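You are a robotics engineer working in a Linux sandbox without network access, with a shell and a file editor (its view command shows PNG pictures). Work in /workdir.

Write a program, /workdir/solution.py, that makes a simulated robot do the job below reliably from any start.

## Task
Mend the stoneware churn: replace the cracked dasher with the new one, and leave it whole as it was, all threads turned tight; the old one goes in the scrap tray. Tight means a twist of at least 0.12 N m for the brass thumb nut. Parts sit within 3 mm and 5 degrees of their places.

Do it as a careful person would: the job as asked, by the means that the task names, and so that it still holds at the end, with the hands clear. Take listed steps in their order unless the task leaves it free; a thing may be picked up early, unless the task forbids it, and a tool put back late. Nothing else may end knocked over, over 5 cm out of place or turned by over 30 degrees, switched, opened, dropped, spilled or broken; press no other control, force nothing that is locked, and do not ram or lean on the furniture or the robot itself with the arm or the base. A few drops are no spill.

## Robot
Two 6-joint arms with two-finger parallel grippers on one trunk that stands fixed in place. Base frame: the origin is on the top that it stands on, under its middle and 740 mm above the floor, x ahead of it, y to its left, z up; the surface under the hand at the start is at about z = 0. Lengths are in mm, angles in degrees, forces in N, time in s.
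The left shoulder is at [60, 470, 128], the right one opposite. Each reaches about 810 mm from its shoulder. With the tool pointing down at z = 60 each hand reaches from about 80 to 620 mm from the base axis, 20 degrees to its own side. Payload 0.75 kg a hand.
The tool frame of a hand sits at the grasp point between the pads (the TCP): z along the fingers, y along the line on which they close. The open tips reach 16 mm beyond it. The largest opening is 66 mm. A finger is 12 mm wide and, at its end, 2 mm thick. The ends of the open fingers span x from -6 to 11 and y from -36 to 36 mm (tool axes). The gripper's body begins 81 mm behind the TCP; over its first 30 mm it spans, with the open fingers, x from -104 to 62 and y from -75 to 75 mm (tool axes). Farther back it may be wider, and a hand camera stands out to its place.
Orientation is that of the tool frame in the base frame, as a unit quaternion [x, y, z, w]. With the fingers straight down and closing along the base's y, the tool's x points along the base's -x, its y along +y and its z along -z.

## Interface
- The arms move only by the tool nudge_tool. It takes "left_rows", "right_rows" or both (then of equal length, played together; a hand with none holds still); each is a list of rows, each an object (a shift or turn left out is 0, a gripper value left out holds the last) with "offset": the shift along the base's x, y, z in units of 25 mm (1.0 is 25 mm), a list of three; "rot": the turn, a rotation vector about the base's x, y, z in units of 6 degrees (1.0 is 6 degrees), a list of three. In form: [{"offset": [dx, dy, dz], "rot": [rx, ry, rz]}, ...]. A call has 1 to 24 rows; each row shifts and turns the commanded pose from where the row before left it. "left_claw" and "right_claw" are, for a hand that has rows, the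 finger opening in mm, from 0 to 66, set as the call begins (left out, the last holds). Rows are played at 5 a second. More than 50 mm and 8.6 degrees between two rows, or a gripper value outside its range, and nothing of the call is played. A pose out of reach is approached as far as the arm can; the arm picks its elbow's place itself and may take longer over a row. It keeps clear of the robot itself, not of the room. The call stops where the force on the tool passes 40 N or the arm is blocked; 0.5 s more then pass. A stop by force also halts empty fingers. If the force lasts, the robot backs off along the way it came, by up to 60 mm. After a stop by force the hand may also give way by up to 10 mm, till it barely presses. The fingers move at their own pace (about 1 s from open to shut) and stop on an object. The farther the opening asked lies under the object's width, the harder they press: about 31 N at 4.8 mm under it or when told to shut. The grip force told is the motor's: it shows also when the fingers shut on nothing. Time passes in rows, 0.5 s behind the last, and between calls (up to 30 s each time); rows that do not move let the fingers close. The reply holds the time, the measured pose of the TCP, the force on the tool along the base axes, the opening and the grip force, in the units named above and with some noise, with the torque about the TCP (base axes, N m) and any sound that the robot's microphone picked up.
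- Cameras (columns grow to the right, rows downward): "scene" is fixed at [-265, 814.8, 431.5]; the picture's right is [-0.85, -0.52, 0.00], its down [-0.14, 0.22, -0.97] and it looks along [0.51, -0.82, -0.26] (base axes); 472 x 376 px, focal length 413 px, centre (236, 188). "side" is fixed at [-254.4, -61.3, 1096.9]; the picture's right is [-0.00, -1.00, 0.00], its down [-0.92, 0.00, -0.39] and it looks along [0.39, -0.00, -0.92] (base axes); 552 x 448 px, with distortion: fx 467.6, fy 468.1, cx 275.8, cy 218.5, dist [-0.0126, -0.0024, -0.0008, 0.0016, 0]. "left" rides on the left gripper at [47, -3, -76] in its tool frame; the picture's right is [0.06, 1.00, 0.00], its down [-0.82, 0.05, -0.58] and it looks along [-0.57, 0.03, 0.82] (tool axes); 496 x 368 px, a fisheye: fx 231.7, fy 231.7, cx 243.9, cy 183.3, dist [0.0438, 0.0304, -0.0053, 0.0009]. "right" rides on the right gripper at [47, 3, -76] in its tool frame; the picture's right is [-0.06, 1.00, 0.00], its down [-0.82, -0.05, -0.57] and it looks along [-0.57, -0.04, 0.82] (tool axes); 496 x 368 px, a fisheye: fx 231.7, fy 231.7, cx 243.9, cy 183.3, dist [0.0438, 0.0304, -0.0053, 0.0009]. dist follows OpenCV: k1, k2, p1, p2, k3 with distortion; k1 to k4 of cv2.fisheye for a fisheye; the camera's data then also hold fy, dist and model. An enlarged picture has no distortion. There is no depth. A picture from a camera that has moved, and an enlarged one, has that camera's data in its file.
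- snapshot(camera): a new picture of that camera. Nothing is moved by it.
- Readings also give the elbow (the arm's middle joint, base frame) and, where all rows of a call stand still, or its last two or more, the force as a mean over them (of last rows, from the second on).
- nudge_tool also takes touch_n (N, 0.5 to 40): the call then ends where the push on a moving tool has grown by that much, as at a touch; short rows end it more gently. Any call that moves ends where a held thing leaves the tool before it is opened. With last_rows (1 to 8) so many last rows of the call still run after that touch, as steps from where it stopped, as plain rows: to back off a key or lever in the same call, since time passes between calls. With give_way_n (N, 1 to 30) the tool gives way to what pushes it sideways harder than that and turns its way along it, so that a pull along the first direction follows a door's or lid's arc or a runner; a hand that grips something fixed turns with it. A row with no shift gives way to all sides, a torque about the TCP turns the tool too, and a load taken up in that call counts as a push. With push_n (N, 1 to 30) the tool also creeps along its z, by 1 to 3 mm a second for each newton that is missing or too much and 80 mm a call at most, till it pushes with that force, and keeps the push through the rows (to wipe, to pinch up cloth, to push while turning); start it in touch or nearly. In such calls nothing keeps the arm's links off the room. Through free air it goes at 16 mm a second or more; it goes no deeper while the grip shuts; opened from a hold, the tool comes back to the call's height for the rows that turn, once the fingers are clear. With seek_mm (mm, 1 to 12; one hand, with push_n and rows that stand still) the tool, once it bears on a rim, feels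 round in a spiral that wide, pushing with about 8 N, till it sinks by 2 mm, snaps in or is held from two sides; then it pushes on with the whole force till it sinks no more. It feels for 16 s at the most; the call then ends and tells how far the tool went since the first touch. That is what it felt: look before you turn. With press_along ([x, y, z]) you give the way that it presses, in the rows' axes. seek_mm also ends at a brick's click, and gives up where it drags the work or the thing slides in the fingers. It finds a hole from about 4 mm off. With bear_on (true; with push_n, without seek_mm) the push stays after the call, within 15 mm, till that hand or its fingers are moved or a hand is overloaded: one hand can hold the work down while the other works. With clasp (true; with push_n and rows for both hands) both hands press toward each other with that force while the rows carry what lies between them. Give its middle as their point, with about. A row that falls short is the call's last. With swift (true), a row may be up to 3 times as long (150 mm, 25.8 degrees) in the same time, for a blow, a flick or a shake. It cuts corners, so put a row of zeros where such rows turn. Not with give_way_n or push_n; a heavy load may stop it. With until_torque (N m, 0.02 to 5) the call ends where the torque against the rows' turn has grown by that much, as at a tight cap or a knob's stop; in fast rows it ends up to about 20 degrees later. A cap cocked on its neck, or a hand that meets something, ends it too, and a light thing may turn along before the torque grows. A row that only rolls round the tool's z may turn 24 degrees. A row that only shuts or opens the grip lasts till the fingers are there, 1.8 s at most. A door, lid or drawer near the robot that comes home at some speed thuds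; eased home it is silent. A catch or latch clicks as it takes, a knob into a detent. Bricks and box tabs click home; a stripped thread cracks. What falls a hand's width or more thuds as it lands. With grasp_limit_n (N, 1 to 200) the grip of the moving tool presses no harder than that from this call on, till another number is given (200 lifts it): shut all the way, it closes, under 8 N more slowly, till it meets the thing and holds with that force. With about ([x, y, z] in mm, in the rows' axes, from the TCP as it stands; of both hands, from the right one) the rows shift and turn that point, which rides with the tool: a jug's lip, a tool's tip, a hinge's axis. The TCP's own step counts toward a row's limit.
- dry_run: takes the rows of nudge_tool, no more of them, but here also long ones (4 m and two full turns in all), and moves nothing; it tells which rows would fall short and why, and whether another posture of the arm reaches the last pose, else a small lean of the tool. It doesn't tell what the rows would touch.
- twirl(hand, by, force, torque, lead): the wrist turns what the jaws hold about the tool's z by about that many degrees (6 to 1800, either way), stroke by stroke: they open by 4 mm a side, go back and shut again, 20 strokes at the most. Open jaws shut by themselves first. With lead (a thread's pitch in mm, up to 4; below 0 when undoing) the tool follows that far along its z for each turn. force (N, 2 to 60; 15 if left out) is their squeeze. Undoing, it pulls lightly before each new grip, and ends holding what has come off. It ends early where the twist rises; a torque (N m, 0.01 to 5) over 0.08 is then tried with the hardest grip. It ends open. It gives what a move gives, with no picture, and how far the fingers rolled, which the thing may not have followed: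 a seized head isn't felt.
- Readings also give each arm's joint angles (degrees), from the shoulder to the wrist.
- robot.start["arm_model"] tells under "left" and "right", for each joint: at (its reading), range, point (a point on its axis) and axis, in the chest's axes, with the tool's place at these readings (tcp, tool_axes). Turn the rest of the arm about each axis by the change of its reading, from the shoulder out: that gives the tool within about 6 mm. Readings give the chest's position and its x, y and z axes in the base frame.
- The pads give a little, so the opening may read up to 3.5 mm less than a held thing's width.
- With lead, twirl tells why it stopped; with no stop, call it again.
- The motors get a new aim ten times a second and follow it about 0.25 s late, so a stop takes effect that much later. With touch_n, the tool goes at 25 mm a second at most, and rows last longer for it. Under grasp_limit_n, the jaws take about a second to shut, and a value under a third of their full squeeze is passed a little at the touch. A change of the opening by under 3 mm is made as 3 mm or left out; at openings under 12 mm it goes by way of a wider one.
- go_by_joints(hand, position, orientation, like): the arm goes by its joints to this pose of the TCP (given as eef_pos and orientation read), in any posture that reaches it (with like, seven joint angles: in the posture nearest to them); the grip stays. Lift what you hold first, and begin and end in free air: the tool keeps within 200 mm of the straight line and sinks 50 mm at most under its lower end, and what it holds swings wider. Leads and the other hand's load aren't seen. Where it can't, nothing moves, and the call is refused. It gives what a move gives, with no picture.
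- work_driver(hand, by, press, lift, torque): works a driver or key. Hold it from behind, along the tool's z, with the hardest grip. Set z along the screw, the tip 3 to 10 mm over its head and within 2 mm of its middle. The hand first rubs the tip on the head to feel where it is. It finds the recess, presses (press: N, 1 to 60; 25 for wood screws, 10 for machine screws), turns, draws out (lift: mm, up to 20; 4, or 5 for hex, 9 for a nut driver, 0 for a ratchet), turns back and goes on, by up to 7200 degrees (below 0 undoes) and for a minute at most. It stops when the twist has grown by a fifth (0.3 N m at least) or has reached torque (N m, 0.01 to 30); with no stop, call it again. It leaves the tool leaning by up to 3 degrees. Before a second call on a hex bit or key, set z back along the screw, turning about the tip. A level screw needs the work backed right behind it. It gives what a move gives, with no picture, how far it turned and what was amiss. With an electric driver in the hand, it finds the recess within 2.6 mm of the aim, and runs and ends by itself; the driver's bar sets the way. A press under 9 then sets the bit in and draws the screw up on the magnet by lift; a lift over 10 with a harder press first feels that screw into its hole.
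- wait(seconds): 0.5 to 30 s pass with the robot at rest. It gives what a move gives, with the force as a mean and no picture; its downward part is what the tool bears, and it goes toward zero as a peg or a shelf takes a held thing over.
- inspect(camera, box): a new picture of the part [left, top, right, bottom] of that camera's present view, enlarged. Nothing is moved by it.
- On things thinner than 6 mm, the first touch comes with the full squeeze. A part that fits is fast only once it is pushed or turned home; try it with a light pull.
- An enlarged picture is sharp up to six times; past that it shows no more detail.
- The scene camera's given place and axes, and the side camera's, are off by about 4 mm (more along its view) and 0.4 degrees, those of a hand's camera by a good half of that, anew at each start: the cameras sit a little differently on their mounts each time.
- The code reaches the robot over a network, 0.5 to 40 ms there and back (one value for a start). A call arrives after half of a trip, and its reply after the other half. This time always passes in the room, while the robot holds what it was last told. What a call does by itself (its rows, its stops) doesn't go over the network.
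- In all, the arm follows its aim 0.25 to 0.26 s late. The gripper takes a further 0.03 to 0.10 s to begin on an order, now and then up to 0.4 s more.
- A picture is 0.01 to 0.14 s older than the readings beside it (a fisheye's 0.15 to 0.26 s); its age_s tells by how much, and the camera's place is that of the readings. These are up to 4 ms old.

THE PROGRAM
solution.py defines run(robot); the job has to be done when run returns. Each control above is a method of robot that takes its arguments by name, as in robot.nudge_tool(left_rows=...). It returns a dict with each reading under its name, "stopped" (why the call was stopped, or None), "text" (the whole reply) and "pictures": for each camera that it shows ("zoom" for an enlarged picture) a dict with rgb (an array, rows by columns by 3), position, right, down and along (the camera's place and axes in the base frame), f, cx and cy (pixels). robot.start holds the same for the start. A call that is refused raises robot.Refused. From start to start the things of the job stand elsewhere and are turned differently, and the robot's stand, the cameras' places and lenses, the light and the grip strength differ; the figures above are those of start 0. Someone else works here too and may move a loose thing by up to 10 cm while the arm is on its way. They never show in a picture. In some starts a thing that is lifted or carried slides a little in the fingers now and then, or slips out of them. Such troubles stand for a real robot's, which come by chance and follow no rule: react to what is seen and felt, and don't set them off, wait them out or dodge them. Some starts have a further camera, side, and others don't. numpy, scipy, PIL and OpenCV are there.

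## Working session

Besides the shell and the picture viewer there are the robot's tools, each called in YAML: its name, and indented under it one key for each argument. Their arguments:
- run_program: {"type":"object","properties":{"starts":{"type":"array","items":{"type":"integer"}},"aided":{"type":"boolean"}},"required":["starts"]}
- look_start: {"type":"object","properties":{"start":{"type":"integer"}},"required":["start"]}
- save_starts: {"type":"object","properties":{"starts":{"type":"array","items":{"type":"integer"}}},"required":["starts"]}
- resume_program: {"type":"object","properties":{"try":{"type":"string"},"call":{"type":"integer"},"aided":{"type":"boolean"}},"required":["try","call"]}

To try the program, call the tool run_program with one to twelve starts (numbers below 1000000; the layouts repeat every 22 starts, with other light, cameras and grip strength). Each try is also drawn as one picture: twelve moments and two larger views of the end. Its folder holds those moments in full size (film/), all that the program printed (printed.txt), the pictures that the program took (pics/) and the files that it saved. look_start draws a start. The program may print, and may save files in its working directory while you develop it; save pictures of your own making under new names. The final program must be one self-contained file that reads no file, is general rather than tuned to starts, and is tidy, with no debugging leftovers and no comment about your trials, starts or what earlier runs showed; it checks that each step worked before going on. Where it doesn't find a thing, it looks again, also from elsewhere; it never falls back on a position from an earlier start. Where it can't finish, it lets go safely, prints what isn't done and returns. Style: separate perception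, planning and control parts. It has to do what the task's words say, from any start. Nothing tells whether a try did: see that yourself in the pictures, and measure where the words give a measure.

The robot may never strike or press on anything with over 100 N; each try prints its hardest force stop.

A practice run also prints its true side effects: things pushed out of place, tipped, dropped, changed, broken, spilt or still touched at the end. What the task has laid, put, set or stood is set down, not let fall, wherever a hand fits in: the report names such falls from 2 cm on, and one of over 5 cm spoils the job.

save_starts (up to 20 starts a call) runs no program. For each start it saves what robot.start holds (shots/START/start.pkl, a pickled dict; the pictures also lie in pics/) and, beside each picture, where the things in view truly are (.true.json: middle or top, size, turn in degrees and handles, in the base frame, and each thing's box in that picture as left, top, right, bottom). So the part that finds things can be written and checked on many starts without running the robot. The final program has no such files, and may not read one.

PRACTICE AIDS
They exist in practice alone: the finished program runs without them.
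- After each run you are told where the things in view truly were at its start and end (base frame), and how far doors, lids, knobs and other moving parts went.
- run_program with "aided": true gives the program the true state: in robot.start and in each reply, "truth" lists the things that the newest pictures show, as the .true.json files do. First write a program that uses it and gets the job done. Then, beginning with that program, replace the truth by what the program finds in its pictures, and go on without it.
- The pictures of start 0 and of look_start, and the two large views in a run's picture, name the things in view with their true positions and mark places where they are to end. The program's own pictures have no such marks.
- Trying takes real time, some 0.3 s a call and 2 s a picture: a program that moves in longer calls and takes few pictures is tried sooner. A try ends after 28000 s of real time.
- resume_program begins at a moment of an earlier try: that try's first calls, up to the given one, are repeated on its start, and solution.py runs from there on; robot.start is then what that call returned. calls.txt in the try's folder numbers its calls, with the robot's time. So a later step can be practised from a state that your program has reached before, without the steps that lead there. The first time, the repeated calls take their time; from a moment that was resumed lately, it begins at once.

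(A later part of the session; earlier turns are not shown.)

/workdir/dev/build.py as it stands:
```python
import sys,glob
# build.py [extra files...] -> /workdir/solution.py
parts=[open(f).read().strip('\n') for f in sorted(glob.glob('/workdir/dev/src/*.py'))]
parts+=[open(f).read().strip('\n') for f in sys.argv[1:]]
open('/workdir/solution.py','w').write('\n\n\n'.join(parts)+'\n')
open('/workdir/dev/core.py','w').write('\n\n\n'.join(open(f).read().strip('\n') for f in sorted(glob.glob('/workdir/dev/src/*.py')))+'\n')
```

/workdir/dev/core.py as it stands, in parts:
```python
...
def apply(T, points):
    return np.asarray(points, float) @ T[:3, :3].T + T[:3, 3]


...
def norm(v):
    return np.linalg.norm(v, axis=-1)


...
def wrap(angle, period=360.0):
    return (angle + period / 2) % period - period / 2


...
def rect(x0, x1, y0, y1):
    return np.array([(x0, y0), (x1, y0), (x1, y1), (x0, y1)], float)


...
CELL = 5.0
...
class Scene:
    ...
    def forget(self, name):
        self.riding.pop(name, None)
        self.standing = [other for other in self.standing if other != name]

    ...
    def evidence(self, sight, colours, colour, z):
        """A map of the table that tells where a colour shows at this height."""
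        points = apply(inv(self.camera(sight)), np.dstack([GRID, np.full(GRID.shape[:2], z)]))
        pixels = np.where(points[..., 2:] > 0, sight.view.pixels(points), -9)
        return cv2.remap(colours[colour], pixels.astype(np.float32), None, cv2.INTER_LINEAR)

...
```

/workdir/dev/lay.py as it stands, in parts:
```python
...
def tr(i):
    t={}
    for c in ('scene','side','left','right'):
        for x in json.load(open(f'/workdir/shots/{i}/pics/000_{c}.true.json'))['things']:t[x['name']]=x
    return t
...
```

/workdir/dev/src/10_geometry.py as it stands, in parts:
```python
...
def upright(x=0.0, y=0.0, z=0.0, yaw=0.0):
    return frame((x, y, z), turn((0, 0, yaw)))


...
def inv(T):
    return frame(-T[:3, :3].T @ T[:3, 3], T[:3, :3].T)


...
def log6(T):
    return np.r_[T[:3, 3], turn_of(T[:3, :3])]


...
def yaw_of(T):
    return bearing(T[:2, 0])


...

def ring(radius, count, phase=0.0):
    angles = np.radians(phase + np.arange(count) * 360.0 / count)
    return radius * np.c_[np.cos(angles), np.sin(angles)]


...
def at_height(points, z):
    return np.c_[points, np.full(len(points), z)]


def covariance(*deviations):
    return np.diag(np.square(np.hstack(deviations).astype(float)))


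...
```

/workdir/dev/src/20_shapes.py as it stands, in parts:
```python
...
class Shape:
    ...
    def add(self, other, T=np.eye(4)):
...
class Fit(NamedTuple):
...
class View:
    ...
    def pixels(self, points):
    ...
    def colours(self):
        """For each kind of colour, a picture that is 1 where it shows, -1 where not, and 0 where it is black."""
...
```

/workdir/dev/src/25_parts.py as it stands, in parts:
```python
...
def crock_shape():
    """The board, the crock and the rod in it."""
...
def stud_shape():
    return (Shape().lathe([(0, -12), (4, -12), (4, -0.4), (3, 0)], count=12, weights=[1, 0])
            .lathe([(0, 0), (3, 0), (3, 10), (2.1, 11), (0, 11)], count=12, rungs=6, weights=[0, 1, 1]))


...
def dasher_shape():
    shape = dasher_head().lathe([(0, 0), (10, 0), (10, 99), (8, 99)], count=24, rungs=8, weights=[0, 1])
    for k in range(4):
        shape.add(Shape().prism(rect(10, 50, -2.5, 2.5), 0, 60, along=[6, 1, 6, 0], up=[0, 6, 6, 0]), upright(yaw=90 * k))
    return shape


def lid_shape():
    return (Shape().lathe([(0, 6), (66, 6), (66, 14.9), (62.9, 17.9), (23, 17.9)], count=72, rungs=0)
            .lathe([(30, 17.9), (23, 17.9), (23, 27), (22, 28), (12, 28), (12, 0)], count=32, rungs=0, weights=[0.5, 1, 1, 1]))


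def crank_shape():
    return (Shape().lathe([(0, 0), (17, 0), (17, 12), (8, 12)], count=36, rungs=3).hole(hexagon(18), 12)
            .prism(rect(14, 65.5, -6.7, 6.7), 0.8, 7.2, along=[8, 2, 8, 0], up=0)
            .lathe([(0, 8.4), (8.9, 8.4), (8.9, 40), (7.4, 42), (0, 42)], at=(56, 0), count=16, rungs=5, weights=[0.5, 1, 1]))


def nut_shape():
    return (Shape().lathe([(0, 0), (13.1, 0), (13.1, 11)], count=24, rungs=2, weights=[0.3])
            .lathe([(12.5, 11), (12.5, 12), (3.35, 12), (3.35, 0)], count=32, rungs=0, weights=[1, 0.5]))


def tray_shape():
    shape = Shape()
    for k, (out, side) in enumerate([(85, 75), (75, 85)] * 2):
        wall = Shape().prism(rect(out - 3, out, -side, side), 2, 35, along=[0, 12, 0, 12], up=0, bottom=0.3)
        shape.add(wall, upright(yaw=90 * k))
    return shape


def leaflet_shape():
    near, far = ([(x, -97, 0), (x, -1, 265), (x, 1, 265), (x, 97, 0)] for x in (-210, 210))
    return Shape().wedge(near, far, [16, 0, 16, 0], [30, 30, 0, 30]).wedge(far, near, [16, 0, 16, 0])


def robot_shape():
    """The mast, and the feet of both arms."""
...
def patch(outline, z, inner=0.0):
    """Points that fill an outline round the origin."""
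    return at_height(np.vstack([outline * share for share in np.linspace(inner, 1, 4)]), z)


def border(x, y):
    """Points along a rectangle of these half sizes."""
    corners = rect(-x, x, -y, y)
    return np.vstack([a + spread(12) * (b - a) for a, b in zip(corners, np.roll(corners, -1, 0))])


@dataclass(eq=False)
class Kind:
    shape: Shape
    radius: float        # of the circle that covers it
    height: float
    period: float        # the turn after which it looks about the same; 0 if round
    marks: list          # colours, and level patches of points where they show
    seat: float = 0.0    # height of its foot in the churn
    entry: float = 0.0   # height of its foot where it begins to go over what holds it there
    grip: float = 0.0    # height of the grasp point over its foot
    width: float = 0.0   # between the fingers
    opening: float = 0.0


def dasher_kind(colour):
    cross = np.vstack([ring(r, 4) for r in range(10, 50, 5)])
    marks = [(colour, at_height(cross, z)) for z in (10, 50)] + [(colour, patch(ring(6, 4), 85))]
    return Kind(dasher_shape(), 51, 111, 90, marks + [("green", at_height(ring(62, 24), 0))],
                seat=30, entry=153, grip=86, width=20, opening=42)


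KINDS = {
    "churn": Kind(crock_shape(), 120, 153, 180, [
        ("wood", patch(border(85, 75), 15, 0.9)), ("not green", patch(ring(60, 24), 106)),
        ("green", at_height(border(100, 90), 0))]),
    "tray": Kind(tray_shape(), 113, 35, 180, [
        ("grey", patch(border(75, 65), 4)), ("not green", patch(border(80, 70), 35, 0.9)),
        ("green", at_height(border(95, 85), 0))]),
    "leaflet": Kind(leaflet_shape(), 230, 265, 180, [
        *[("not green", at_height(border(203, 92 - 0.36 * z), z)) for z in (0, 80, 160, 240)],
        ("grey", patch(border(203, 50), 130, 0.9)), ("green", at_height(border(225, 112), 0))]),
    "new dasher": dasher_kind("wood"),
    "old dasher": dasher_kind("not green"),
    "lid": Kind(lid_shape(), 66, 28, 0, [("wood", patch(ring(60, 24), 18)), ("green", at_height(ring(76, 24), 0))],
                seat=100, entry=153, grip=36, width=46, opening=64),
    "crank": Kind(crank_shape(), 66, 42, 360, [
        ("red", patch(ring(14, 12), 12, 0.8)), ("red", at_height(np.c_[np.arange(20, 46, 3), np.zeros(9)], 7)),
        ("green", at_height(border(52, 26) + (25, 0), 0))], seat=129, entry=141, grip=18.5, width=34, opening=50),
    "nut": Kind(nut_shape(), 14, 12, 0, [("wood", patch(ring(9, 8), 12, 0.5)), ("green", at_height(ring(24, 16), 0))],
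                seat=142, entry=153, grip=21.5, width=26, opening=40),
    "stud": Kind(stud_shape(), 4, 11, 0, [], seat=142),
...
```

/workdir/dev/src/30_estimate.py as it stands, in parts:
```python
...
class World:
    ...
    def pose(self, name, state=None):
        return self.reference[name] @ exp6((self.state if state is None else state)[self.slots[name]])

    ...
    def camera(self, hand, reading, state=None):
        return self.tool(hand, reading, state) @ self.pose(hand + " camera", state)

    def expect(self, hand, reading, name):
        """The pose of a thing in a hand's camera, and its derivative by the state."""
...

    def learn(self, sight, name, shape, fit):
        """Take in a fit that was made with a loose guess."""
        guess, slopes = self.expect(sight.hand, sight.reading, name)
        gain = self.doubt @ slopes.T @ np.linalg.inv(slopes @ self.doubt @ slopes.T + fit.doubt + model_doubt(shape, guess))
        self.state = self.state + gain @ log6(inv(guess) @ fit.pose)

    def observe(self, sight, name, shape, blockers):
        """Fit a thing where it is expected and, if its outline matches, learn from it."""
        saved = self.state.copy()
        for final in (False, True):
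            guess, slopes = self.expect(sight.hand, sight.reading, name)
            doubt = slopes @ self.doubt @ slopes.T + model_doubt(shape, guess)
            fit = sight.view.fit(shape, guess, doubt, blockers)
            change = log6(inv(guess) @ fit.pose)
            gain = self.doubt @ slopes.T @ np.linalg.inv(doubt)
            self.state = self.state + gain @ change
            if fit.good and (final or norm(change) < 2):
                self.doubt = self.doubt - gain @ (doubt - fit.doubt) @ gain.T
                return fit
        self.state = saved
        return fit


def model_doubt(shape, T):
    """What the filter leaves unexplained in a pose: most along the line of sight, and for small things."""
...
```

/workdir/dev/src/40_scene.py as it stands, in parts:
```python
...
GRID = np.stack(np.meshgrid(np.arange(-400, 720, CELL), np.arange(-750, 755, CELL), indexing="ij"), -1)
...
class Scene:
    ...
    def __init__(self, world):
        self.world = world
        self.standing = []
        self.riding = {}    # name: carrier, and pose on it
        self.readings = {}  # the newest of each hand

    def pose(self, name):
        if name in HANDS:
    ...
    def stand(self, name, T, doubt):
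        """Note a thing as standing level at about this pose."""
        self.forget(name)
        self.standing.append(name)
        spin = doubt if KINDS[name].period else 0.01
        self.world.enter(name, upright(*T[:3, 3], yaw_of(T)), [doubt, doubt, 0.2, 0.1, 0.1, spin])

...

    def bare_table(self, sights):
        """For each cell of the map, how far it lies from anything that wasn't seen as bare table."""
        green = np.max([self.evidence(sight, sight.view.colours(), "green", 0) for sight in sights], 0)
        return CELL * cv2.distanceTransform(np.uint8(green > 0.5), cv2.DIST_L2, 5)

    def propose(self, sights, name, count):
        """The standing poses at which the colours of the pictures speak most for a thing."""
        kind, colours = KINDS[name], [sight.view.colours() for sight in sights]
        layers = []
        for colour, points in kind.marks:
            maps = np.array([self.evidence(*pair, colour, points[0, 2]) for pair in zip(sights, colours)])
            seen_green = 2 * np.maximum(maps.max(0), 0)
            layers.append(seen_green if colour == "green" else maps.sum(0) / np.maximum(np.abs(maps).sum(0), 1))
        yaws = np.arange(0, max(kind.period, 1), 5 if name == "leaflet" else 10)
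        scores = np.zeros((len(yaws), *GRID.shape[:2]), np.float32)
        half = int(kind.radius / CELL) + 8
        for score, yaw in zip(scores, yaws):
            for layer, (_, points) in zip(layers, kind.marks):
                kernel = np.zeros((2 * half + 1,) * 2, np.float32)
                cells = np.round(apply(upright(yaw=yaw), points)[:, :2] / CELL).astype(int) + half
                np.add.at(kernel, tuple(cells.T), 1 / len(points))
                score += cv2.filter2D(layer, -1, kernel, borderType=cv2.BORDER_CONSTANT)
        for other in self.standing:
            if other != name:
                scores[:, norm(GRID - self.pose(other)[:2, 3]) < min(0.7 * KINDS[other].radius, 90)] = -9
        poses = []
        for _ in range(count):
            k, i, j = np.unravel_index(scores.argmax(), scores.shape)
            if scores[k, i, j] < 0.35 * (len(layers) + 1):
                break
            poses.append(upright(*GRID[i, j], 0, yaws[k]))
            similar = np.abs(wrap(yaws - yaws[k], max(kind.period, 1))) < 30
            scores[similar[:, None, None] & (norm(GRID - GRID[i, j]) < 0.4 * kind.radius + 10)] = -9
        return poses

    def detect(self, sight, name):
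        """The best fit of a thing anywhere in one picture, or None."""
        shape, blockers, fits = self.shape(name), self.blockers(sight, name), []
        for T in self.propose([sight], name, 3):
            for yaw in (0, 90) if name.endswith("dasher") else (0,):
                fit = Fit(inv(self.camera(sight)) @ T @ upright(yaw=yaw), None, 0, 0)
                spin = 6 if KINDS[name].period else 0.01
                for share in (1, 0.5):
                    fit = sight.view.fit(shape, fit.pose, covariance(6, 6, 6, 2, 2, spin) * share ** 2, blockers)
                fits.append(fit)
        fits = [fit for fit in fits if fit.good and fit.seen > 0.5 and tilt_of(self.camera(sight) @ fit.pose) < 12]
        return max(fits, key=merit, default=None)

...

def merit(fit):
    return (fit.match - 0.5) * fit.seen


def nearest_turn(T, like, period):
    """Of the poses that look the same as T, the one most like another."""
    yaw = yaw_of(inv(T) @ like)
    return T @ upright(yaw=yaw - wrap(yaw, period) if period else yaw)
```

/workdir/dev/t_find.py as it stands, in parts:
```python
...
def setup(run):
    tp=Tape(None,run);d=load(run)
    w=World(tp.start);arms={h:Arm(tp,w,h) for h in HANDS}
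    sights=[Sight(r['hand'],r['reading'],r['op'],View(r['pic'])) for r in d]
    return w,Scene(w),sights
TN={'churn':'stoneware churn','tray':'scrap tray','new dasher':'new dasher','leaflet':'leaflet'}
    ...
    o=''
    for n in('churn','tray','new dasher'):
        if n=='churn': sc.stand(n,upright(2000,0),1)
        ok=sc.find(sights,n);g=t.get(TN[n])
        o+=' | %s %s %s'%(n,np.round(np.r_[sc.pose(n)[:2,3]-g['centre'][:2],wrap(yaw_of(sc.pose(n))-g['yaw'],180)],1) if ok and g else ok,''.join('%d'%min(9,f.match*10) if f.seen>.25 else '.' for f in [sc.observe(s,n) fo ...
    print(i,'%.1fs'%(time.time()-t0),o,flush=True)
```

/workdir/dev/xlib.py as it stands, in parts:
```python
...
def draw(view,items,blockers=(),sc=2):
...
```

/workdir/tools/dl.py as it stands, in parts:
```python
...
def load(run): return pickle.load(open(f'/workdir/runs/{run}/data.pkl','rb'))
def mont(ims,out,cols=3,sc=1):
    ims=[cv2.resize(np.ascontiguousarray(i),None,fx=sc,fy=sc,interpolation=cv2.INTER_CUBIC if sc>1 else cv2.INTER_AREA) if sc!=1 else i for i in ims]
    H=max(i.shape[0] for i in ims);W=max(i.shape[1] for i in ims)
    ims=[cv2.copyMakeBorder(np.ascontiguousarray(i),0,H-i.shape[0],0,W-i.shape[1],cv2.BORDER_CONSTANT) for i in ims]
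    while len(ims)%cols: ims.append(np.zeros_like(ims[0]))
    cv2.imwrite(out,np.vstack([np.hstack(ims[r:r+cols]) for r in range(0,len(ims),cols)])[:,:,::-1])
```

View /workdir/view/a.png

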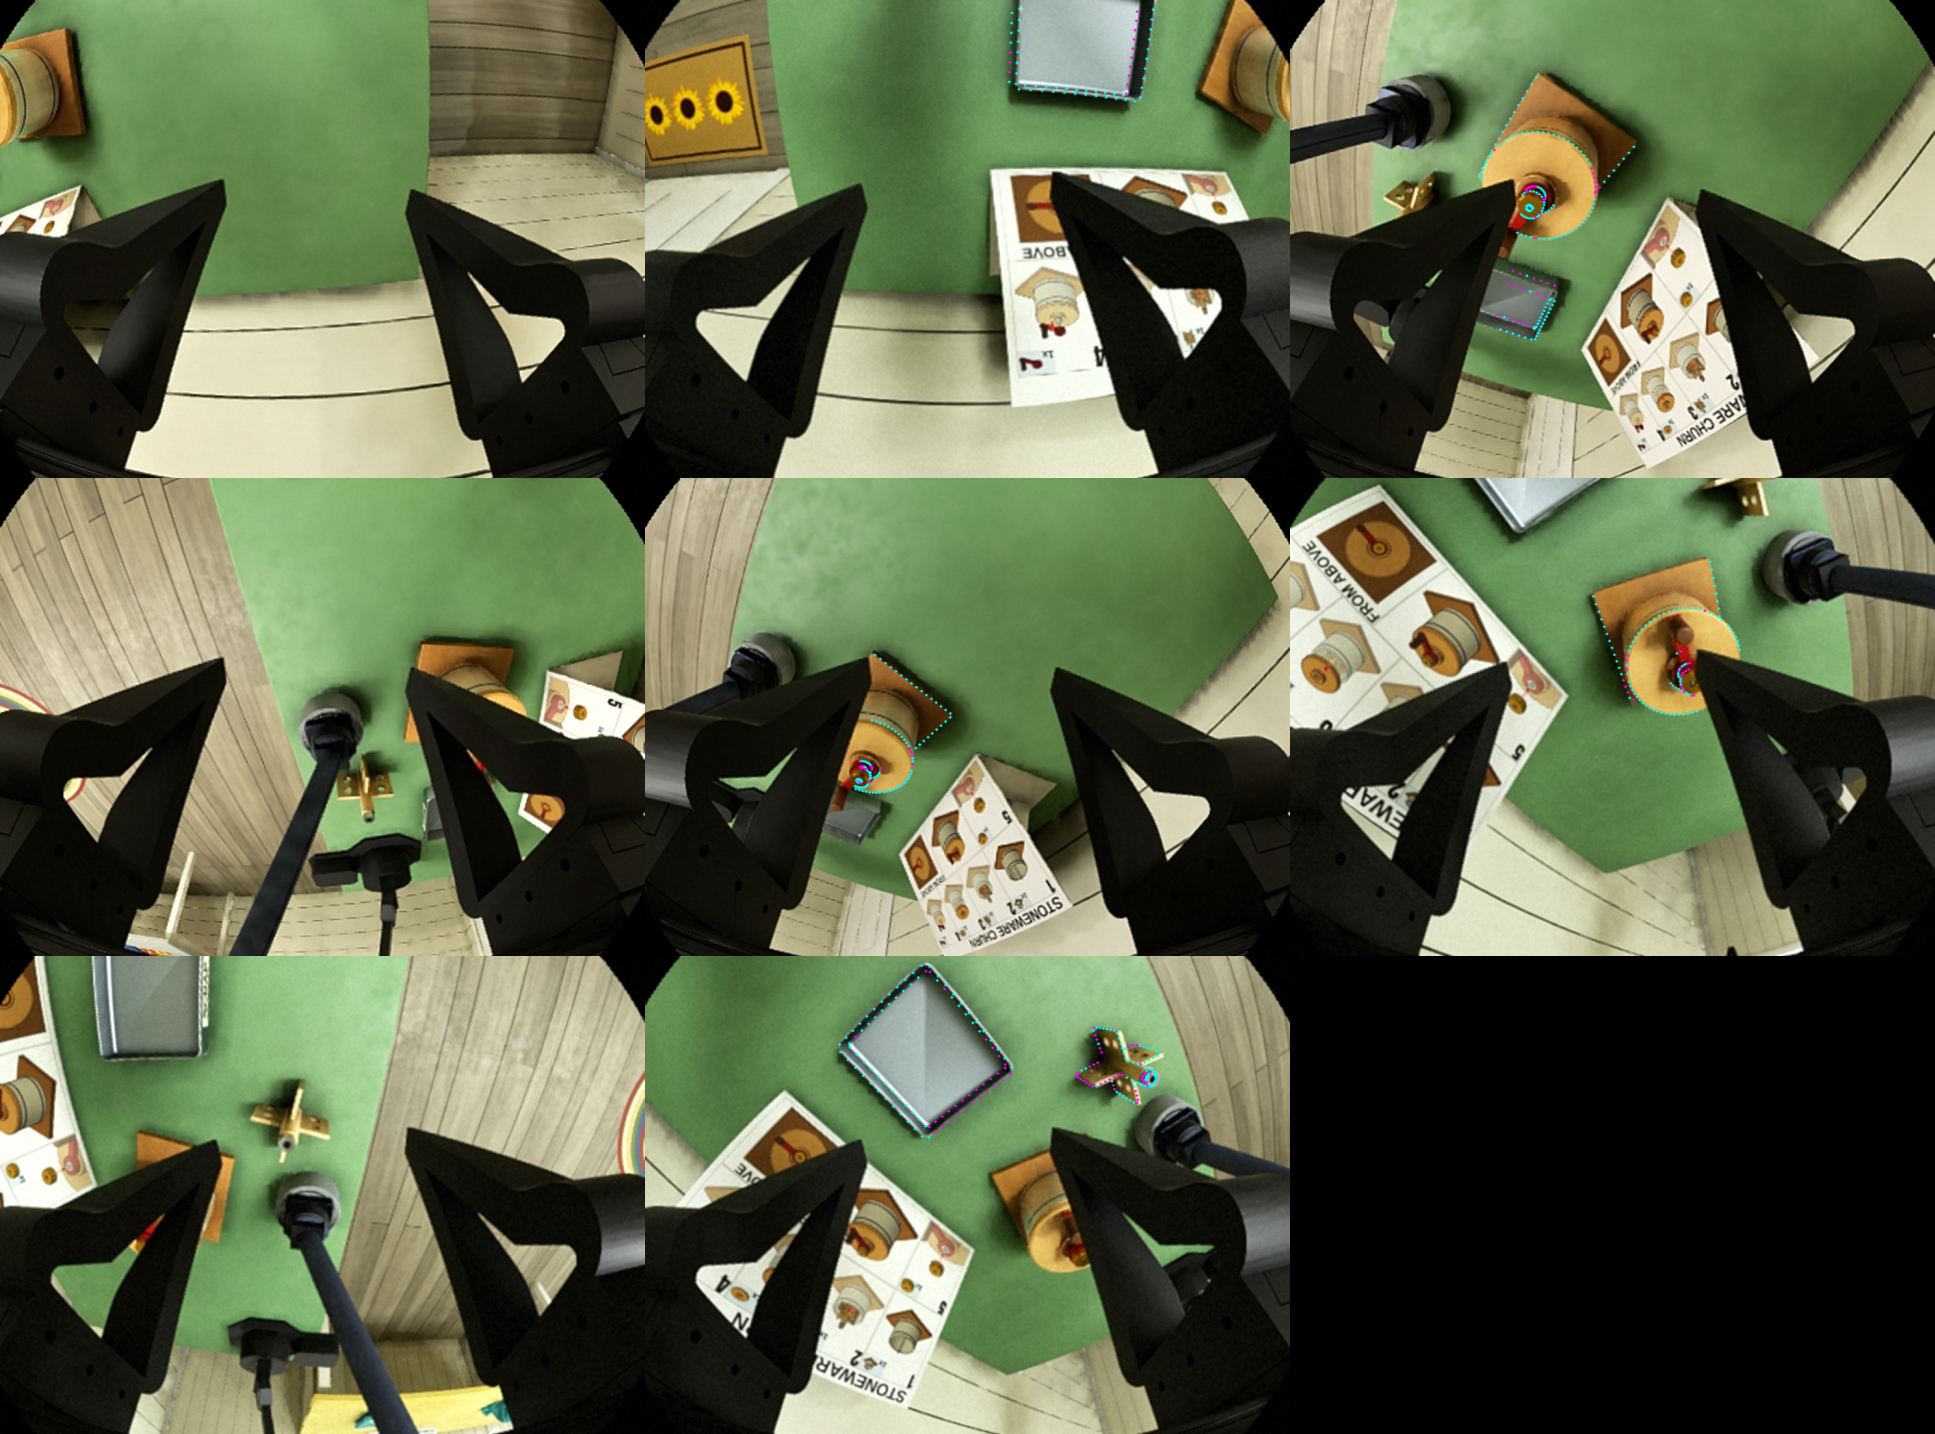

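```bash
cd /workdir/dev; python - <<'E'
p='src/40_scene.py';s=open(p).read()
a=s.index('    def detect');b=s.index('def merit')
s=s[:a]+'''    def detect(self, sight, name, proposals, doubt):
        """The best fit of a thing in one picture, starting from some proposed poses; or None."""
        shape, blockers, fits = self.shape(name), self.blockers(sight, name), []
        for T in proposals:
            fit = Fit(inv(self.camera(sight)) @ T, None, 0, 0)
            for share in (1, 0.25):
                fit = sight.view.fit(shape, fit.pose, share * doubt, blockers)
            fits.append(fit)
        return max([fit for fit in fits if fit.good and fit.seen > 0.45], key=merit, default=None)

    def adopt(self, name, found):
        """Note a thing at the best of its fits, and learn from those that agree with it."""
        found = sorted([pair for pair in found if pair[1]], key=lambda pair: -merit(pair[1]))
        if not found:
            return False
        T = self.camera(found[0][0]) @ found[0][1].pose
        self.stand(name, upright(*T[:2, 3], 0, yaw_of(T)), 50)
        for sight, fit in found:
            if self.world.learn(sight, name, self.shape(name), fit, KINDS[name].period):
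                self.observe(sight, name)
        return True

    def calibrate(self, sights):
        """Find the churn in pictures that don't yet agree with each other."""
        doubt = covariance(6, 6, 6, 2, 2, 6)
        return self.adopt("churn", [(sight, self.detect(sight, "churn", self.propose([sight], "churn", 3), doubt))
                                    for sight in sights])

    def find(self, sights, name):
        """Search the pictures for a thing, wherever it stands, and note its pose."""
        kind, proposals = KINDS[name], self.propose(sights, name, 4)
        if name in ("tray", "leaflet"):
            for T in proposals[:1]:
                self.stand(name, T, 5)
            return bool(proposals)
        if kind.period == 90:
            proposals += [T @ upright(yaw=90) for T in proposals]
        doubt = covariance(5, 5, 1.5, 0.5, 0.5, 8 if kind.period else 0.01)
        return self.adopt(name, [(sight, self.detect(sight, name, proposals, doubt)) for sight in sights])


'''+s[b:]
a=s.index('def nearest_turn');nt=s[a:];s=s[:a].rstrip()+'\n'
open(p,'w').write(s)
p='src/10_geometry.py';s=open(p).read()
s=s.replace('def ring(',nt+'\n\ndef ring(');open(p,'w').write(s)
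p='src/30_estimate.py';s=open(p).read()
a=s.index('    def learn');b=s.index('    def observe')
s=s[:a]+'''    def learn(self, sight, name, shape, fit, period):
        """Move towards a fit that was made with a loose guess, unless it can't be true."""
        guess, slopes = self.expect(sight.hand, sight.reading, name)
        change = log6(inv(guess) @ nearest_turn(fit.pose, guess, period))
        weight = np.linalg.inv(slopes @ self.doubt @ slopes.T + fit.doubt + model_doubt(shape, guess))
        plausible = change @ weight @ change < 40
        if plausible:
            self.state = self.state + self.doubt @ slopes.T @ weight @ change
        return plausible

'''+s[b:]
open(p,'w').write(s)
p='src/25_parts.py';s=open(p).read()
s=s.replace('''[(colour, at_height(cross, z)) for z in (10, 50)] + [(colour, patch(ring(6, 4), 85))]''','''[("not green", at_height(cross, z)) for z in (10, 50)] + [(colour, patch(ring(6, 4), z)) for z in (45, 85)]''')
open(p,'w').write(s)
p='t_find.py';s=open(p).read()
s=s.replace("for n in('churn','tray','new dasher'):","for n in('churn','leaflet','tray','new dasher'):").replace("ok=sc.find(sights,n)","ok=sc.calibrate(sights) if n=='churn' else sc.find(sights,n)")
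s=s.replace("if ok else '')","if ok and n in('churn','new dasher') else '')").replace("if ok and g else ok","if ok and g else ok and log6(sc.pose(n))[[0,1,5]].round()")
s=s.replace("    print(i,","    pickle.dump((sc,sc.bare_table(sights)),open(f'/workdir/dev/scenes/{i}.pkl','wb'))\n    print(i,")
open(p,'w').write(s)
E
mkdir -p scenes; python build.py; export OMP_NUM_THREADS=1 OPENBLAS_NUM_THREADS=1; (python t_find.py 0 1 2 3 4 5 6 7 8 9 > /tmp/a.txt &  python t_find.py 10 11 12 15 16 17 18 19 20 21 > /tmp/b.txt; wait); cat /tmp/a.txt /tmp/b.txt
```

```text
0 11.0s  | churn [-0.6 -2.8 -0.7] ...88.8. | leaflet [9. 2. 0.]  | tray [ 7. -3.  4.]  | new dasher [  2.2  -0.9 -89.9] 968.98..
1 11.3s  | churn [5.3 4.4 1.3] 6.3466.7 | leaflet [21.  2.  4.]  | tray [13. -4. -5.]  | new dasher [16.   6.2  0.5] ..64..84
2 9.9s  | churn [-0.1  0.9 -0.1] ..7.87.. | leaflet [ 6.  0. -2.]  | tray [ 9. -2. -3.]  | new dasher [ 4.8 -6.   0.5] ...9..55
3 9.4s  | churn [10.8  4.1  0.1] ..8978.. | leaflet [25.  9. -1.]  | tray [13.  1. -3.]  | new dasher [ 13.1  -6.4 -89.6] ...7..56
4 7.9s  | churn [ 9.1 -2.7  2.2] ..7..8.. | leaflet [485.  85.  80.]  | tray [15. -7. -1.]  | new dasher [ 6.5 -4.2 -1. ] ...7..46
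5 9.4s  | churn [-3.5  5.2  1.9] 7.7.78.6 | leaflet [3. 3. 0.]  | tray [ 1.  5. -2.]  | new dasher [-5.2 -7.3  0.2] ...6..87
6 11.7s  | churn [13.8  0.6  2. ] ...87.6. | leaflet [214. -60.  12.]  | tray [-10. -14.   2.]  | new dasher False 
7 9.8s  | churn [-4.6 -3.6  1.4] 7.7788.5 | leaflet [17. -4. -1.]  | tray [-2.  3. -2.]  | new dasher False 
8 10.5s  | churn [-4.4  1.1  0.8] ..8987.8 | leaflet [8. 3. 2.]  | tray [3. 5. 1.]  | new dasher [-0.7 -0.9  1.2] ...9..66
9 11.2s  | churn [-5.1  0.4  0.8] 4.8.68.4 | leaflet [12.  8.  5.]  | tray [ 9.  0. -2.]  | new dasher [ -7.   -0.2 -89.7] ..94.678
10 11.8s  | churn [-4.5  3.1  0.9] 9.8989.. | leaflet [15. 10. -1.]  | tray [ 4. -1.  3.]  | new dasher [ 2.6 -3.7  0.1] ..86..85
11 10.8s  | churn [-5.9 -3.3 -0.5] 7.877... | leaflet [ 2.  1. -3.]  | tray [-2. -4. -2.]  | new dasher [10.4 -8.3 88.8] ...4..76
12 10.0s  | churn [-1.5  4.3  0.9] ..7..89. | leaflet [-175.  -80.   95.]  | tray [ 2. 15. -8.]  | new dasher [2.9 3.4 0.4] 3.5789.8
15 8.7s  | churn [ 3.  -2.  -0.6] .798.877 | leaflet [-210.   80.   80.]  | tray [-3. 32.  7.]  | new dasher [1.  2.8 0.9] ..88976.
16 8.9s  | churn [ 4.1 -1.4  0.4] ...78.7. | leaflet [13.  1.  2.]  | tray [ 5. -6.  4.]  | new dasher [ 1.3 -2.1 89.6] .47..89.
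17 11.9s  | churn [-12.1   3.6   3. ] ...6.828 | leaflet [-75. 505. 170.]  | tray [ 80. 270. 100.]  | new dasher False 
18 9.6s  | churn [14.8  2.8 -0.6] ..9..878 | leaflet [-230. -110.   85.]  | tray [ 0.  3. -1.]  | new dasher False 
19 7.9s  | churn [-4.7  3.   0.8] .7.6.977 | leaflet [-205. -135.   85.]  | tray [-21.   9. -90.]  | new dasher [-11.2   6.4  -2. ] 555657.8
20 9.3s  | churn [ 0.1 -3.8 -0.7] 6.8988.. | leaflet [18. -4.  1.]  | tray [  2. -13.  -5.]  | new dasher [16.9 -0.7 88.6] .5...899
21 10.1s  | churn [ 7.4  4.3 -0.8] ..8999.8 | leaflet [12.  5.  1.]  | tray [ 2. -1. -3.]  | new dasher [ 8.4 -4.  88.5] ...6..56
```

```bash
cd /workdir/dev; cat > t_map.py <<'E'
from t_find import *
ims=[]
def px(p):return (int((750-p[1])/CELL*2),int((715-p[0])/CELL*2))
for i in sys.argv[1:]:
    run=glob.glob(f'/workdir/runs/01[23]_start{i}')[0].split('/')[-1]
    w,_,sights=setup(run);sc,bare=pickle.load(open(f'scenes/{i}.pkl','rb'))
    cs=[s.view.colours() for s in sights]
    def m(c,z):
        a=np.array([sc.evidence(s,k,c,z) for s,k in zip(sights,cs)]);return a.sum(0)/np.maximum(np.abs(a).sum(0),1)
    im=np.dstack([m('wood',45)*.5+.5,np.minimum(bare,5)/5,m('grey',4)*.5+.5])
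    im=cv2.resize(np.uint8(255*im[::-1,::-1]),None,fx=2,fy=2)
    for n,t in tr(int(i)).items():
        if n in TN.values():
            P=apply(upright(*t['centre'][:2],0,t['yaw']),np.c_[rect(-.5,.5,-.5,.5)*t['size'][:2],np.zeros(4)])
            cv2.polylines(im,[np.array([px(p) for p in P])],True,(255,255,255),1)
    sc.forget('new dasher')
    for k,T in enumerate(sc.propose(sights,'new dasher',4)):cv2.putText(im,str(k),px(T[:2,3]),0,.5,(255,255,0),1)
    ims.append(im)
mont(ims,'/workdir/view/a.png',3,1)
E
python t_map.py 6 7 17 18 15 19
```

```text
(no output)
```

View /workdir/view/a.png

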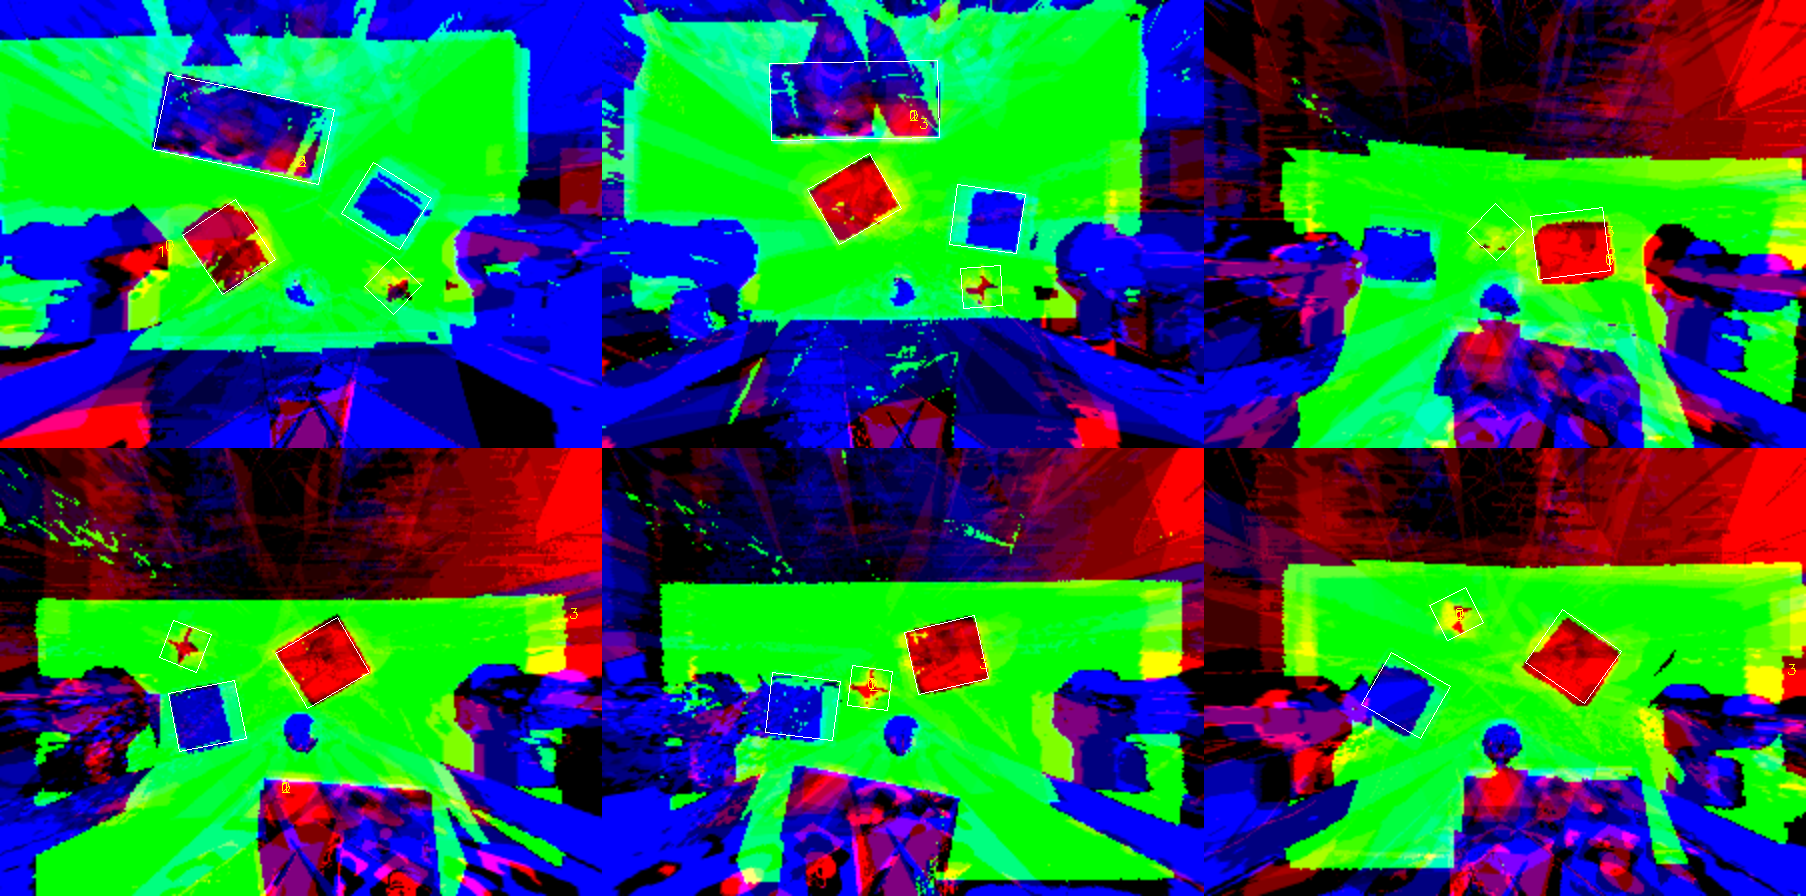

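```bash
cd /workdir/dev; python - <<'E'
p='src/25_parts.py';s=open(p).read()
a=s.index('@dataclass');s=s[:a]+'''@dataclass(eq=False)
class Kind:
    shape: Shape
    half: tuple           # half its length and width; a width of 0 stands for a circle
    period: float         # the turn after which it looks about the same; 0 if round
    marks: list           # colours, and level patches of points where they show
    seat: float = 0.0     # height of its foot in the churn
    entry: float = 0.0    # height of its foot where it begins to go over what holds it there
    grip: float = 0.0     # height of the grasp point over its foot
    width: float = 0.0    # between the fingers
    opening: float = 0.0

    @property
    def radius(self):
        return norm(self.half)

    def distance(self, T, points):
        """How far points on the table lie from the footprint."""
        local = (points - T[:2, 3]) @ T[:2, :2]
        return norm(np.maximum(np.abs(local) - self.half, 0)) if self.half[1] else norm(local) - self.radius


def dasher_kind(colour):
    cross = np.vstack([ring(r, 4) for r in range(10, 50, 5)])
    marks = [("not green", at_height(cross, z)) for z in (10, 50)] + [(colour, patch(ring(6, 4), z)) for z in (45, 85)]
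    return Kind(dasher_shape(), (51, 0), 90, marks + [("green", at_height(ring(62, 24), 0))],
                seat=30, entry=153, grip=86, width=20, opening=42)


KINDS = {
    "churn": Kind(crock_shape(), (90, 80), 180, [
        ("wood", patch(border(85, 75), 15, 0.9)), ("not green", patch(ring(60, 24), 106)),
        ("green", at_height(border(100, 90), 0))]),
    "tray": Kind(tray_shape(), (85, 75), 180, [
        ("grey", patch(border(72, 62), 4)), ("not green", patch(border(80, 70), 35, 0.9)),
        ("green", at_height(border(95, 85), 0))]),
    "leaflet": Kind(leaflet_shape(), (210, 97), 180, [
        *[("not green", patch(border(203, 92 - 0.36 * z), z, 0.7)) for z in (0, 100, 200)],
        ("green", at_height(border(222, 109), 0))]),
    "new dasher": dasher_kind("wood"),
    "old dasher": dasher_kind("not green"),
    "lid": Kind(lid_shape(), (66, 0), 0, [("wood", patch(ring(60, 24), 18)), ("green", at_height(ring(76, 24), 0))],
                seat=100, entry=153, grip=36, width=46, opening=64),
    "crank": Kind(crank_shape(), (66, 0), 360, [
        ("red", patch(ring(14, 12), 12, 0.8)), ("red", at_height(np.c_[np.arange(20, 46, 3), np.zeros(9)], 7)),
        ("green", at_height(border(52, 26) + (25, 0), 0))], seat=129, entry=141, grip=18.5, width=34, opening=50),
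    "nut": Kind(nut_shape(), (14, 0), 0, [("wood", patch(ring(9, 8), 12, 0.5)), ("green", at_height(ring(24, 16), 0))],
                seat=142, entry=153, grip=21.5, width=26, opening=40),
    "stud": Kind(stud_shape(), (4, 0), 0, [], seat=142),
}
ROBOT = robot_shape()
'''
open(p,'w').write(s)
p='src/40_scene.py';s=open(p).read()
a=s.index('    def bare_table');b=s.index('    def propose')
s=s[:a]+'''    def map_table(self, sights):
        """Note how far the table reaches, and how much bare room there is round each cell of it."""
        green = np.max([self.evidence(sight, sight.view.colours(), "green", 0) for sight in sights], 0) > 0.5
        self.room = CELL * cv2.distanceTransform(np.uint8(green), cv2.DIST_L2, 5)
        low, high = np.percentile(GRID[self.room > 30], [0.3, 99.7], axis=0)
        self.table = ((GRID > low - 30) & (GRID < high + 30)).all(-1)

'''+s[b:]
s=s.replace('''        for other in self.standing:
            if other != name:
                scores[:, norm(GRID - self.pose(other)[:2, 3]) < min(0.7 * KINDS[other].radius, 90)] = -9
''','''        free = self.table & (norm(GRID) > 45)
        for other in self.standing:
            if other != name and (other, name) != ("tray", "old dasher"):
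                free &= KINDS[other].distance(self.pose(other), GRID) > 0.3 * kind.radius
        scores[:, ~free] = -9
''')
s=s.replace('''        self.readings = {}  # the newest of each hand
''','''        self.readings = {}  # the newest of each hand
        self.room = self.table = None
''')
s=s.replace('''        doubt = covariance(6, 6, 6, 2, 2, 6)
        return self.adopt("churn", [(sight, self.detect(sight, "churn", self.propose([sight], "churn", 3), doubt))
                                    for sight in sights])
''','''        self.map_table(sights)
        doubt = covariance(6, 6, 6, 2, 2, 6)
        fits = [self.detect(sight, "churn", self.propose([sight], "churn", 3), doubt) for sight in sights]
        found = self.adopt("churn", zip(sights, fits))
        self.map_table(sights)
        return found
''')
s=s.replace('''            for layer, (_, points) in zip(layers, kind.marks):''','''            for layer, (_, points) in zip(layers, kind.marks):''')
s=s.replace('''layers.append(seen_green if colour == "green" else maps.sum(0) / np.maximum(np.abs(maps).sum(0), 1))''','''layers.append(self.table * (seen_green if colour == "green" else maps.sum(0) / np.maximum(np.abs(maps).sum(0), 1)))''')
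open(p,'w').write(s)
p='t_find.py';s=open(p).read()
s=s.replace("sc.bare_table(sights)","sc.room");open(p,'w').write(s)
E
python build.py; export OMP_NUM_THREADS=1 OPENBLAS_NUM_THREADS=1; (python t_find.py 0 1 2 3 4 5 6 7 8 9 > /tmp/a.txt &  python t_find.py 10 11 12 15 16 17 18 19 20 21 > /tmp/b.txt; wait); cat /tmp/a.txt /tmp/b.txt
```

```text
0 10.4s  | churn [-0.6 -2.8 -0.7] ...88.8. | leaflet [9. 7. 0.]  | tray [ 7. -3.  4.]  | new dasher [  2.2  -0.9 -89.9] 968.98..
1 9.8s  | churn [5.3 4.4 1.3] 6.3466.7 | leaflet [21. -3.  4.]  | tray [13. -4. -5.]  | new dasher [16.   6.2  0.5] ..64..84
2 9.2s  | churn [-0.1  0.9 -0.1] ..7.87.. | leaflet [ 6. -5. -2.]  | tray [ 9. -2. -3.]  | new dasher [ 4.8 -6.   0.5] ...9..55
3 9.0s  | churn [10.8  4.1  0.1] ..8978.. | leaflet [25.  9. -1.]  | tray [13.  1. -3.]  | new dasher [ 13.1  -6.4 -89.6] ...7..56
4 7.0s  | churn [ 9.1 -2.7  2.2] ..7..8.. | leaflet [480.  85.  85.]  | tray [15. -7. -1.]  | new dasher [ 6.5 -4.2 -1. ] ...7..46
5 7.1s  | churn [-3.5  5.2  1.9] 7.7.78.6 | leaflet [ 3. 13.  0.]  | tray [ 1.  5. -2.]  | new dasher [-5.2 -7.3  0.2] ...6..87
6 8.5s  | churn [13.8  0.6  2. ] ...87.6. | leaflet [14. 15.  2.]  | tray [-10. -14.   2.]  | new dasher False 
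7 9.3s  | churn [-4.6 -3.6  1.4] 7.7788.5 | leaflet [12.  1. -1.]  | tray [-2.  3. -2.]  | new dasher [ 1.1  3.2 -0.5] ..37..84
8 9.0s  | churn [-4.4  1.1  0.8] ..8987.8 | leaflet [ 8. -2.  2.]  | tray [3. 5. 1.]  | new dasher [-0.7 -0.9  1.2] ...9..66
9 7.6s  | churn [-5.1  0.4  0.8] 4.8.68.4 | leaflet [12.  8.  0.]  | tray [-1.  0. -2.]  | new dasher [ -7.   -0.2 -89.7] ..94.678
10 7.7s  | churn [-4.5  3.1  0.9] 9.8989.. | leaflet [ 5. 10. -1.]  | tray [ 4. -1.  3.]  | new dasher [ 2.6 -3.7  0.1] ..86..85
11 6.8s  | churn [-5.9 -3.3 -0.5] 7.877... | leaflet [2. 1. 2.]  | tray [-2. -4. -2.]  | new dasher [10.4 -8.3 88.8] ...4..76
12 7.9s  | churn [-1.5  4.3  0.9] ..7..89. | leaflet [-165.  -80.   90.]  | tray [ 2. 15. -8.]  | new dasher [2.9 3.4 0.4] 3.5789.8
15 9.7s  | churn [ 3.  -2.  -0.6] .798.877 | leaflet [-210.   75.   80.]  | tray [-3. 32.  7.]  | new dasher [1.  2.8 0.9] ..88976.
16 9.3s  | churn [ 4.1 -1.4  0.4] ...78.7. | leaflet [ 8. -4.  2.]  | tray [ 5. -6.  4.]  | new dasher [ 1.3 -2.1 89.6] .47..89.
17 5.9s  | churn [-12.1   3.6   3. ] ...6.828 | leaflet [-220.  -35.   90.]  | tray [ 80. 270. 100.]  | new dasher False 
18 7.8s  | churn [14.8  2.8 -0.6] ..9..878 | leaflet [-45. 520.   5.]  | tray [ 0.  3. -1.]  | new dasher False 
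19 10.2s  | churn [-4.7  3.   0.8] .7.6.977 | leaflet [-185. -135.   95.]  | tray [-21.  14. -90.]  | new dasher [-11.2   6.4  -2. ] 555657.8
20 8.9s  | churn [ 0.1 -3.8 -0.7] 6.8988.. | leaflet [18. -9.  1.]  | tray [  2. -13.  -5.]  | new dasher [16.9 -0.7 88.6] .5...899
21 9.9s  | churn [ 7.4  4.3 -0.8] ..8999.8 | leaflet [7. 5. 1.]  | tray [ 2. -1. -3.]  | new dasher [ 8.4 -4.  88.5] ...6..56
```

```bash
cd /workdir/dev; python - <<'E'
p='src/40_scene.py';s=open(p).read()
a=s.index('    def propose');b=s.index('    def detect')
s=s[:a]+'''    def free_room(self, without=()):
        """For each cell, how far it lies from the robot's feet and from the things that stand about."""
        feet = np.abs(GRID) * (0, 1) + np.maximum(GRID, 60) * (1, 0)
        room = np.minimum(norm(GRID) - 48, np.where(GRID[..., 0] > -150, norm(feet - (60, 470)) - 100, 999))
        for name in self.standing:
            if name not in without:
                room = np.minimum(room, KINDS[name].distance(self.pose(name), GRID))
        return room

    def propose(self, sights, name, count):
        """The standing poses at which the colours of the pictures speak most for a thing."""
        kind, colours = KINDS[name], [sight.view.colours() for sight in sights]
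        room = self.table * self.free_room((name, "tray") if name == "old dasher" else (name,))
        layers = []
        for colour, points in kind.marks:
            maps = np.array([self.evidence(*pair, colour, points[0, 2]) for pair in zip(sights, colours)])
            if colour == "green":
                layers.append(np.where(room > 0, 2 * np.maximum(maps.max(0), 0), np.float32(1)))
            else:
                layers.append((room > 0) * maps.sum(0) / np.maximum(np.abs(maps).sum(0), 1))
        yaws = np.arange(0, max(kind.period, 1), 5 if name == "leaflet" else 10)
        scores = np.array([sum(gather(layer, apply(upright(yaw=yaw), points)) for layer, (_, points) in zip(layers, kind.marks))
                           for yaw in yaws])
        scores[:, room < 0.2 * kind.radius] = 0
        poses = []
        while len(poses) < count and scores.max() > 0.35 * (len(layers) + 1):
            k, i, j = np.unravel_index(scores.argmax(), scores.shape)
            poses.append(upright(*GRID[i, j], 0, yaws[k]))
            similar = np.abs(wrap(yaws - yaws[k], max(kind.period, 1))) < (50 if kind.period == 90 else 30)
            scores[similar[:, None, None] & (norm(GRID - GRID[i, j]) < 0.4 * kind.radius + 10)] = 0
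        return poses

'''+s[b:]
s=s.replace('''def merit''','''def gather(layer, points):
    """For each cell of a map, the map's mean over some points round that cell."""
    cells = np.round(points[:, :2] / CELL).astype(int)
    half = np.abs(cells).max()
    kernel = np.zeros((2 * half + 1,) * 2, np.float32)
    np.add.at(kernel, tuple((cells + half).T), 1 / len(points))
    return cv2.filter2D(layer, -1, kernel, borderType=cv2.BORDER_CONSTANT)


def merit''')
s=s.replace('''        if kind.period == 90:
            proposals += [T @ upright(yaw=90) for T in proposals]
''','''        if kind.period == 90:
            proposals = [T @ upright(yaw=yaw) for T in proposals for yaw in (0, 30, 60)]
''').replace("self.propose(sights, name, 4)","self.propose(sights, name, 3)")
open(p,'w').write(s)
E
python build.py; export OMP_NUM_THREADS=1 OPENBLAS_NUM_THREADS=1; (python t_find.py 2 3 4 6 7 > /tmp/a.txt &  python t_find.py 12 15 17 18 19 > /tmp/b.txt; wait); cat /tmp/a.txt /tmp/b.txt
cat > t_ov.py <<'E'
from t_find import *
ims=[]
for i,k in((2,7),(2,6),(3,6),(4,7),(21,6),(18,2),(18,4),(6,6)):
    run=glob.glob(f'/workdir/runs/01[23]_start{i}')[0].split('/')[-1]
    w,_,sights=setup(run);sc,bare=pickle.load(open(f'scenes/{i}.pkl','rb'));s=sights[k];g=tr(i)['new dasher']
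    P=[upright(*g['centre'][:2],0,g['yaw'])];sh=sc.shape('new dasher');bl=sc.blockers(s,'new dasher')
    f=Fit(inv(sc.camera(s))@P[0],0,0,0)
    for k in range(3):f=s.view.fit(sh,f.pose,covariance(5,5,1.5,.5,.5,5),bl)
    print(f.match,f.seen,log6(inv(P[0])@sc.camera(s)@f.pose))
    c=(s.view.pixels(apply(f.pose,[0,0,55]))*4).astype(int).clip(220,None)
    ims.append(draw(s.view,[(sh,f.pose)],bl,4)[c[1]-220:c[1]+220,c[0]-220:c[0]+220])
mont(ims,'/workdir/view/a.png',4,1)
E
python t_ov.py
```

```text
2 9.1s  | churn [-0.1  0.7 -0.1] ..7.86.. | leaflet [ 6. -5. -2.]  | tray [ 9. -2. -3.]  | new dasher [ 4.9 -6.   0.5] ...9..56
3 9.1s  | churn [10.8  4.1  0.1] ..8978.. | leaflet [25.  9. -1.]  | tray [13.  1. -3.]  | new dasher [12.7 -6.8  0.4] ...7..46
4 10.1s  | churn [ 9.1 -2.7  2.2] ..7..8.. | leaflet [480.  85.  85.]  | tray [15. -7. -1.]  | new dasher [ 7.1 -4.8 89.1] ...6..56
6 8.1s  | churn [13.8  0.6  2. ] ...87.6. | leaflet [14. 15.  2.]  | tray [-10. -14.   2.]  | new dasher [14.7 -5.1  1.8] ..58..23
7 6.5s  | churn [-4.6 -3.6  1.4] 7.7788.5 | leaflet [12.  1. -1.]  | tray [-2.  3. -2.]  | new dasher [ 1.1  2.5 89.3] ..37..73
12 7.7s  | churn [-1.5  4.3  0.9] ..7..89. | leaflet [-165.  -80.   90.]  | tray [ 2. 15. -8.]  | new dasher [2.9 3.4 0.4] 3.5789.8
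15 8.7s  | churn [ 3.  -2.  -0.6] .798.877 | leaflet [-210.   75.   80.]  | tray [-3. 32.  7.]  | new dasher [0.4 3.  0.8] ..88876.
17 8.4s  | churn [-12.1   3.6   3. ] ...6.828 | leaflet [-220.  -35.   90.]  | tray [ 80. 270. 100.]  | new dasher False 
18 6.5s  | churn [14.8  2.8 -0.6] ..9..878 | leaflet [-215. -110.   85.]  | tray [ 0.  3. -1.]  | new dasher False 
19 6.9s  | churn [-4.7  3.   0.8] .7.6.977 | leaflet [-185. -135.   95.]  | tray [-16.  14. -90.]  | new dasher [-11.3   6.3  -2.1] 554656.7
0.8554216867469879 0.751131221719457 [ 1.82  1.57  0.22 -0.19  0.25  0.42]
0.8705035971223022 1.0 [-1.89 -1.77  0.73  0.23 -0.29  0.76]
0.83399209486166 1.0 [ 8.21 -3.91  0.76  0.76 -0.23  0.55]
0.9473684210526315 0.8558558558558559 [ 2.67 -2.85  0.29  0.31 -0.51 -0.8 ]
0.8354430379746836 1.0 [ 2.61  4.45  0.14 -0.32 -0.39 -0.53]
0.0 0.0 [ 0.  0. -0.  0.  0.  0.]
0.8976377952755905 1.0 [ 2.58  4.94  0.71  0.58 -0.01  0.54]
0.348 1.0 [-1.24 -5.31 -0.38  0.09 -0.1   6.72]
```

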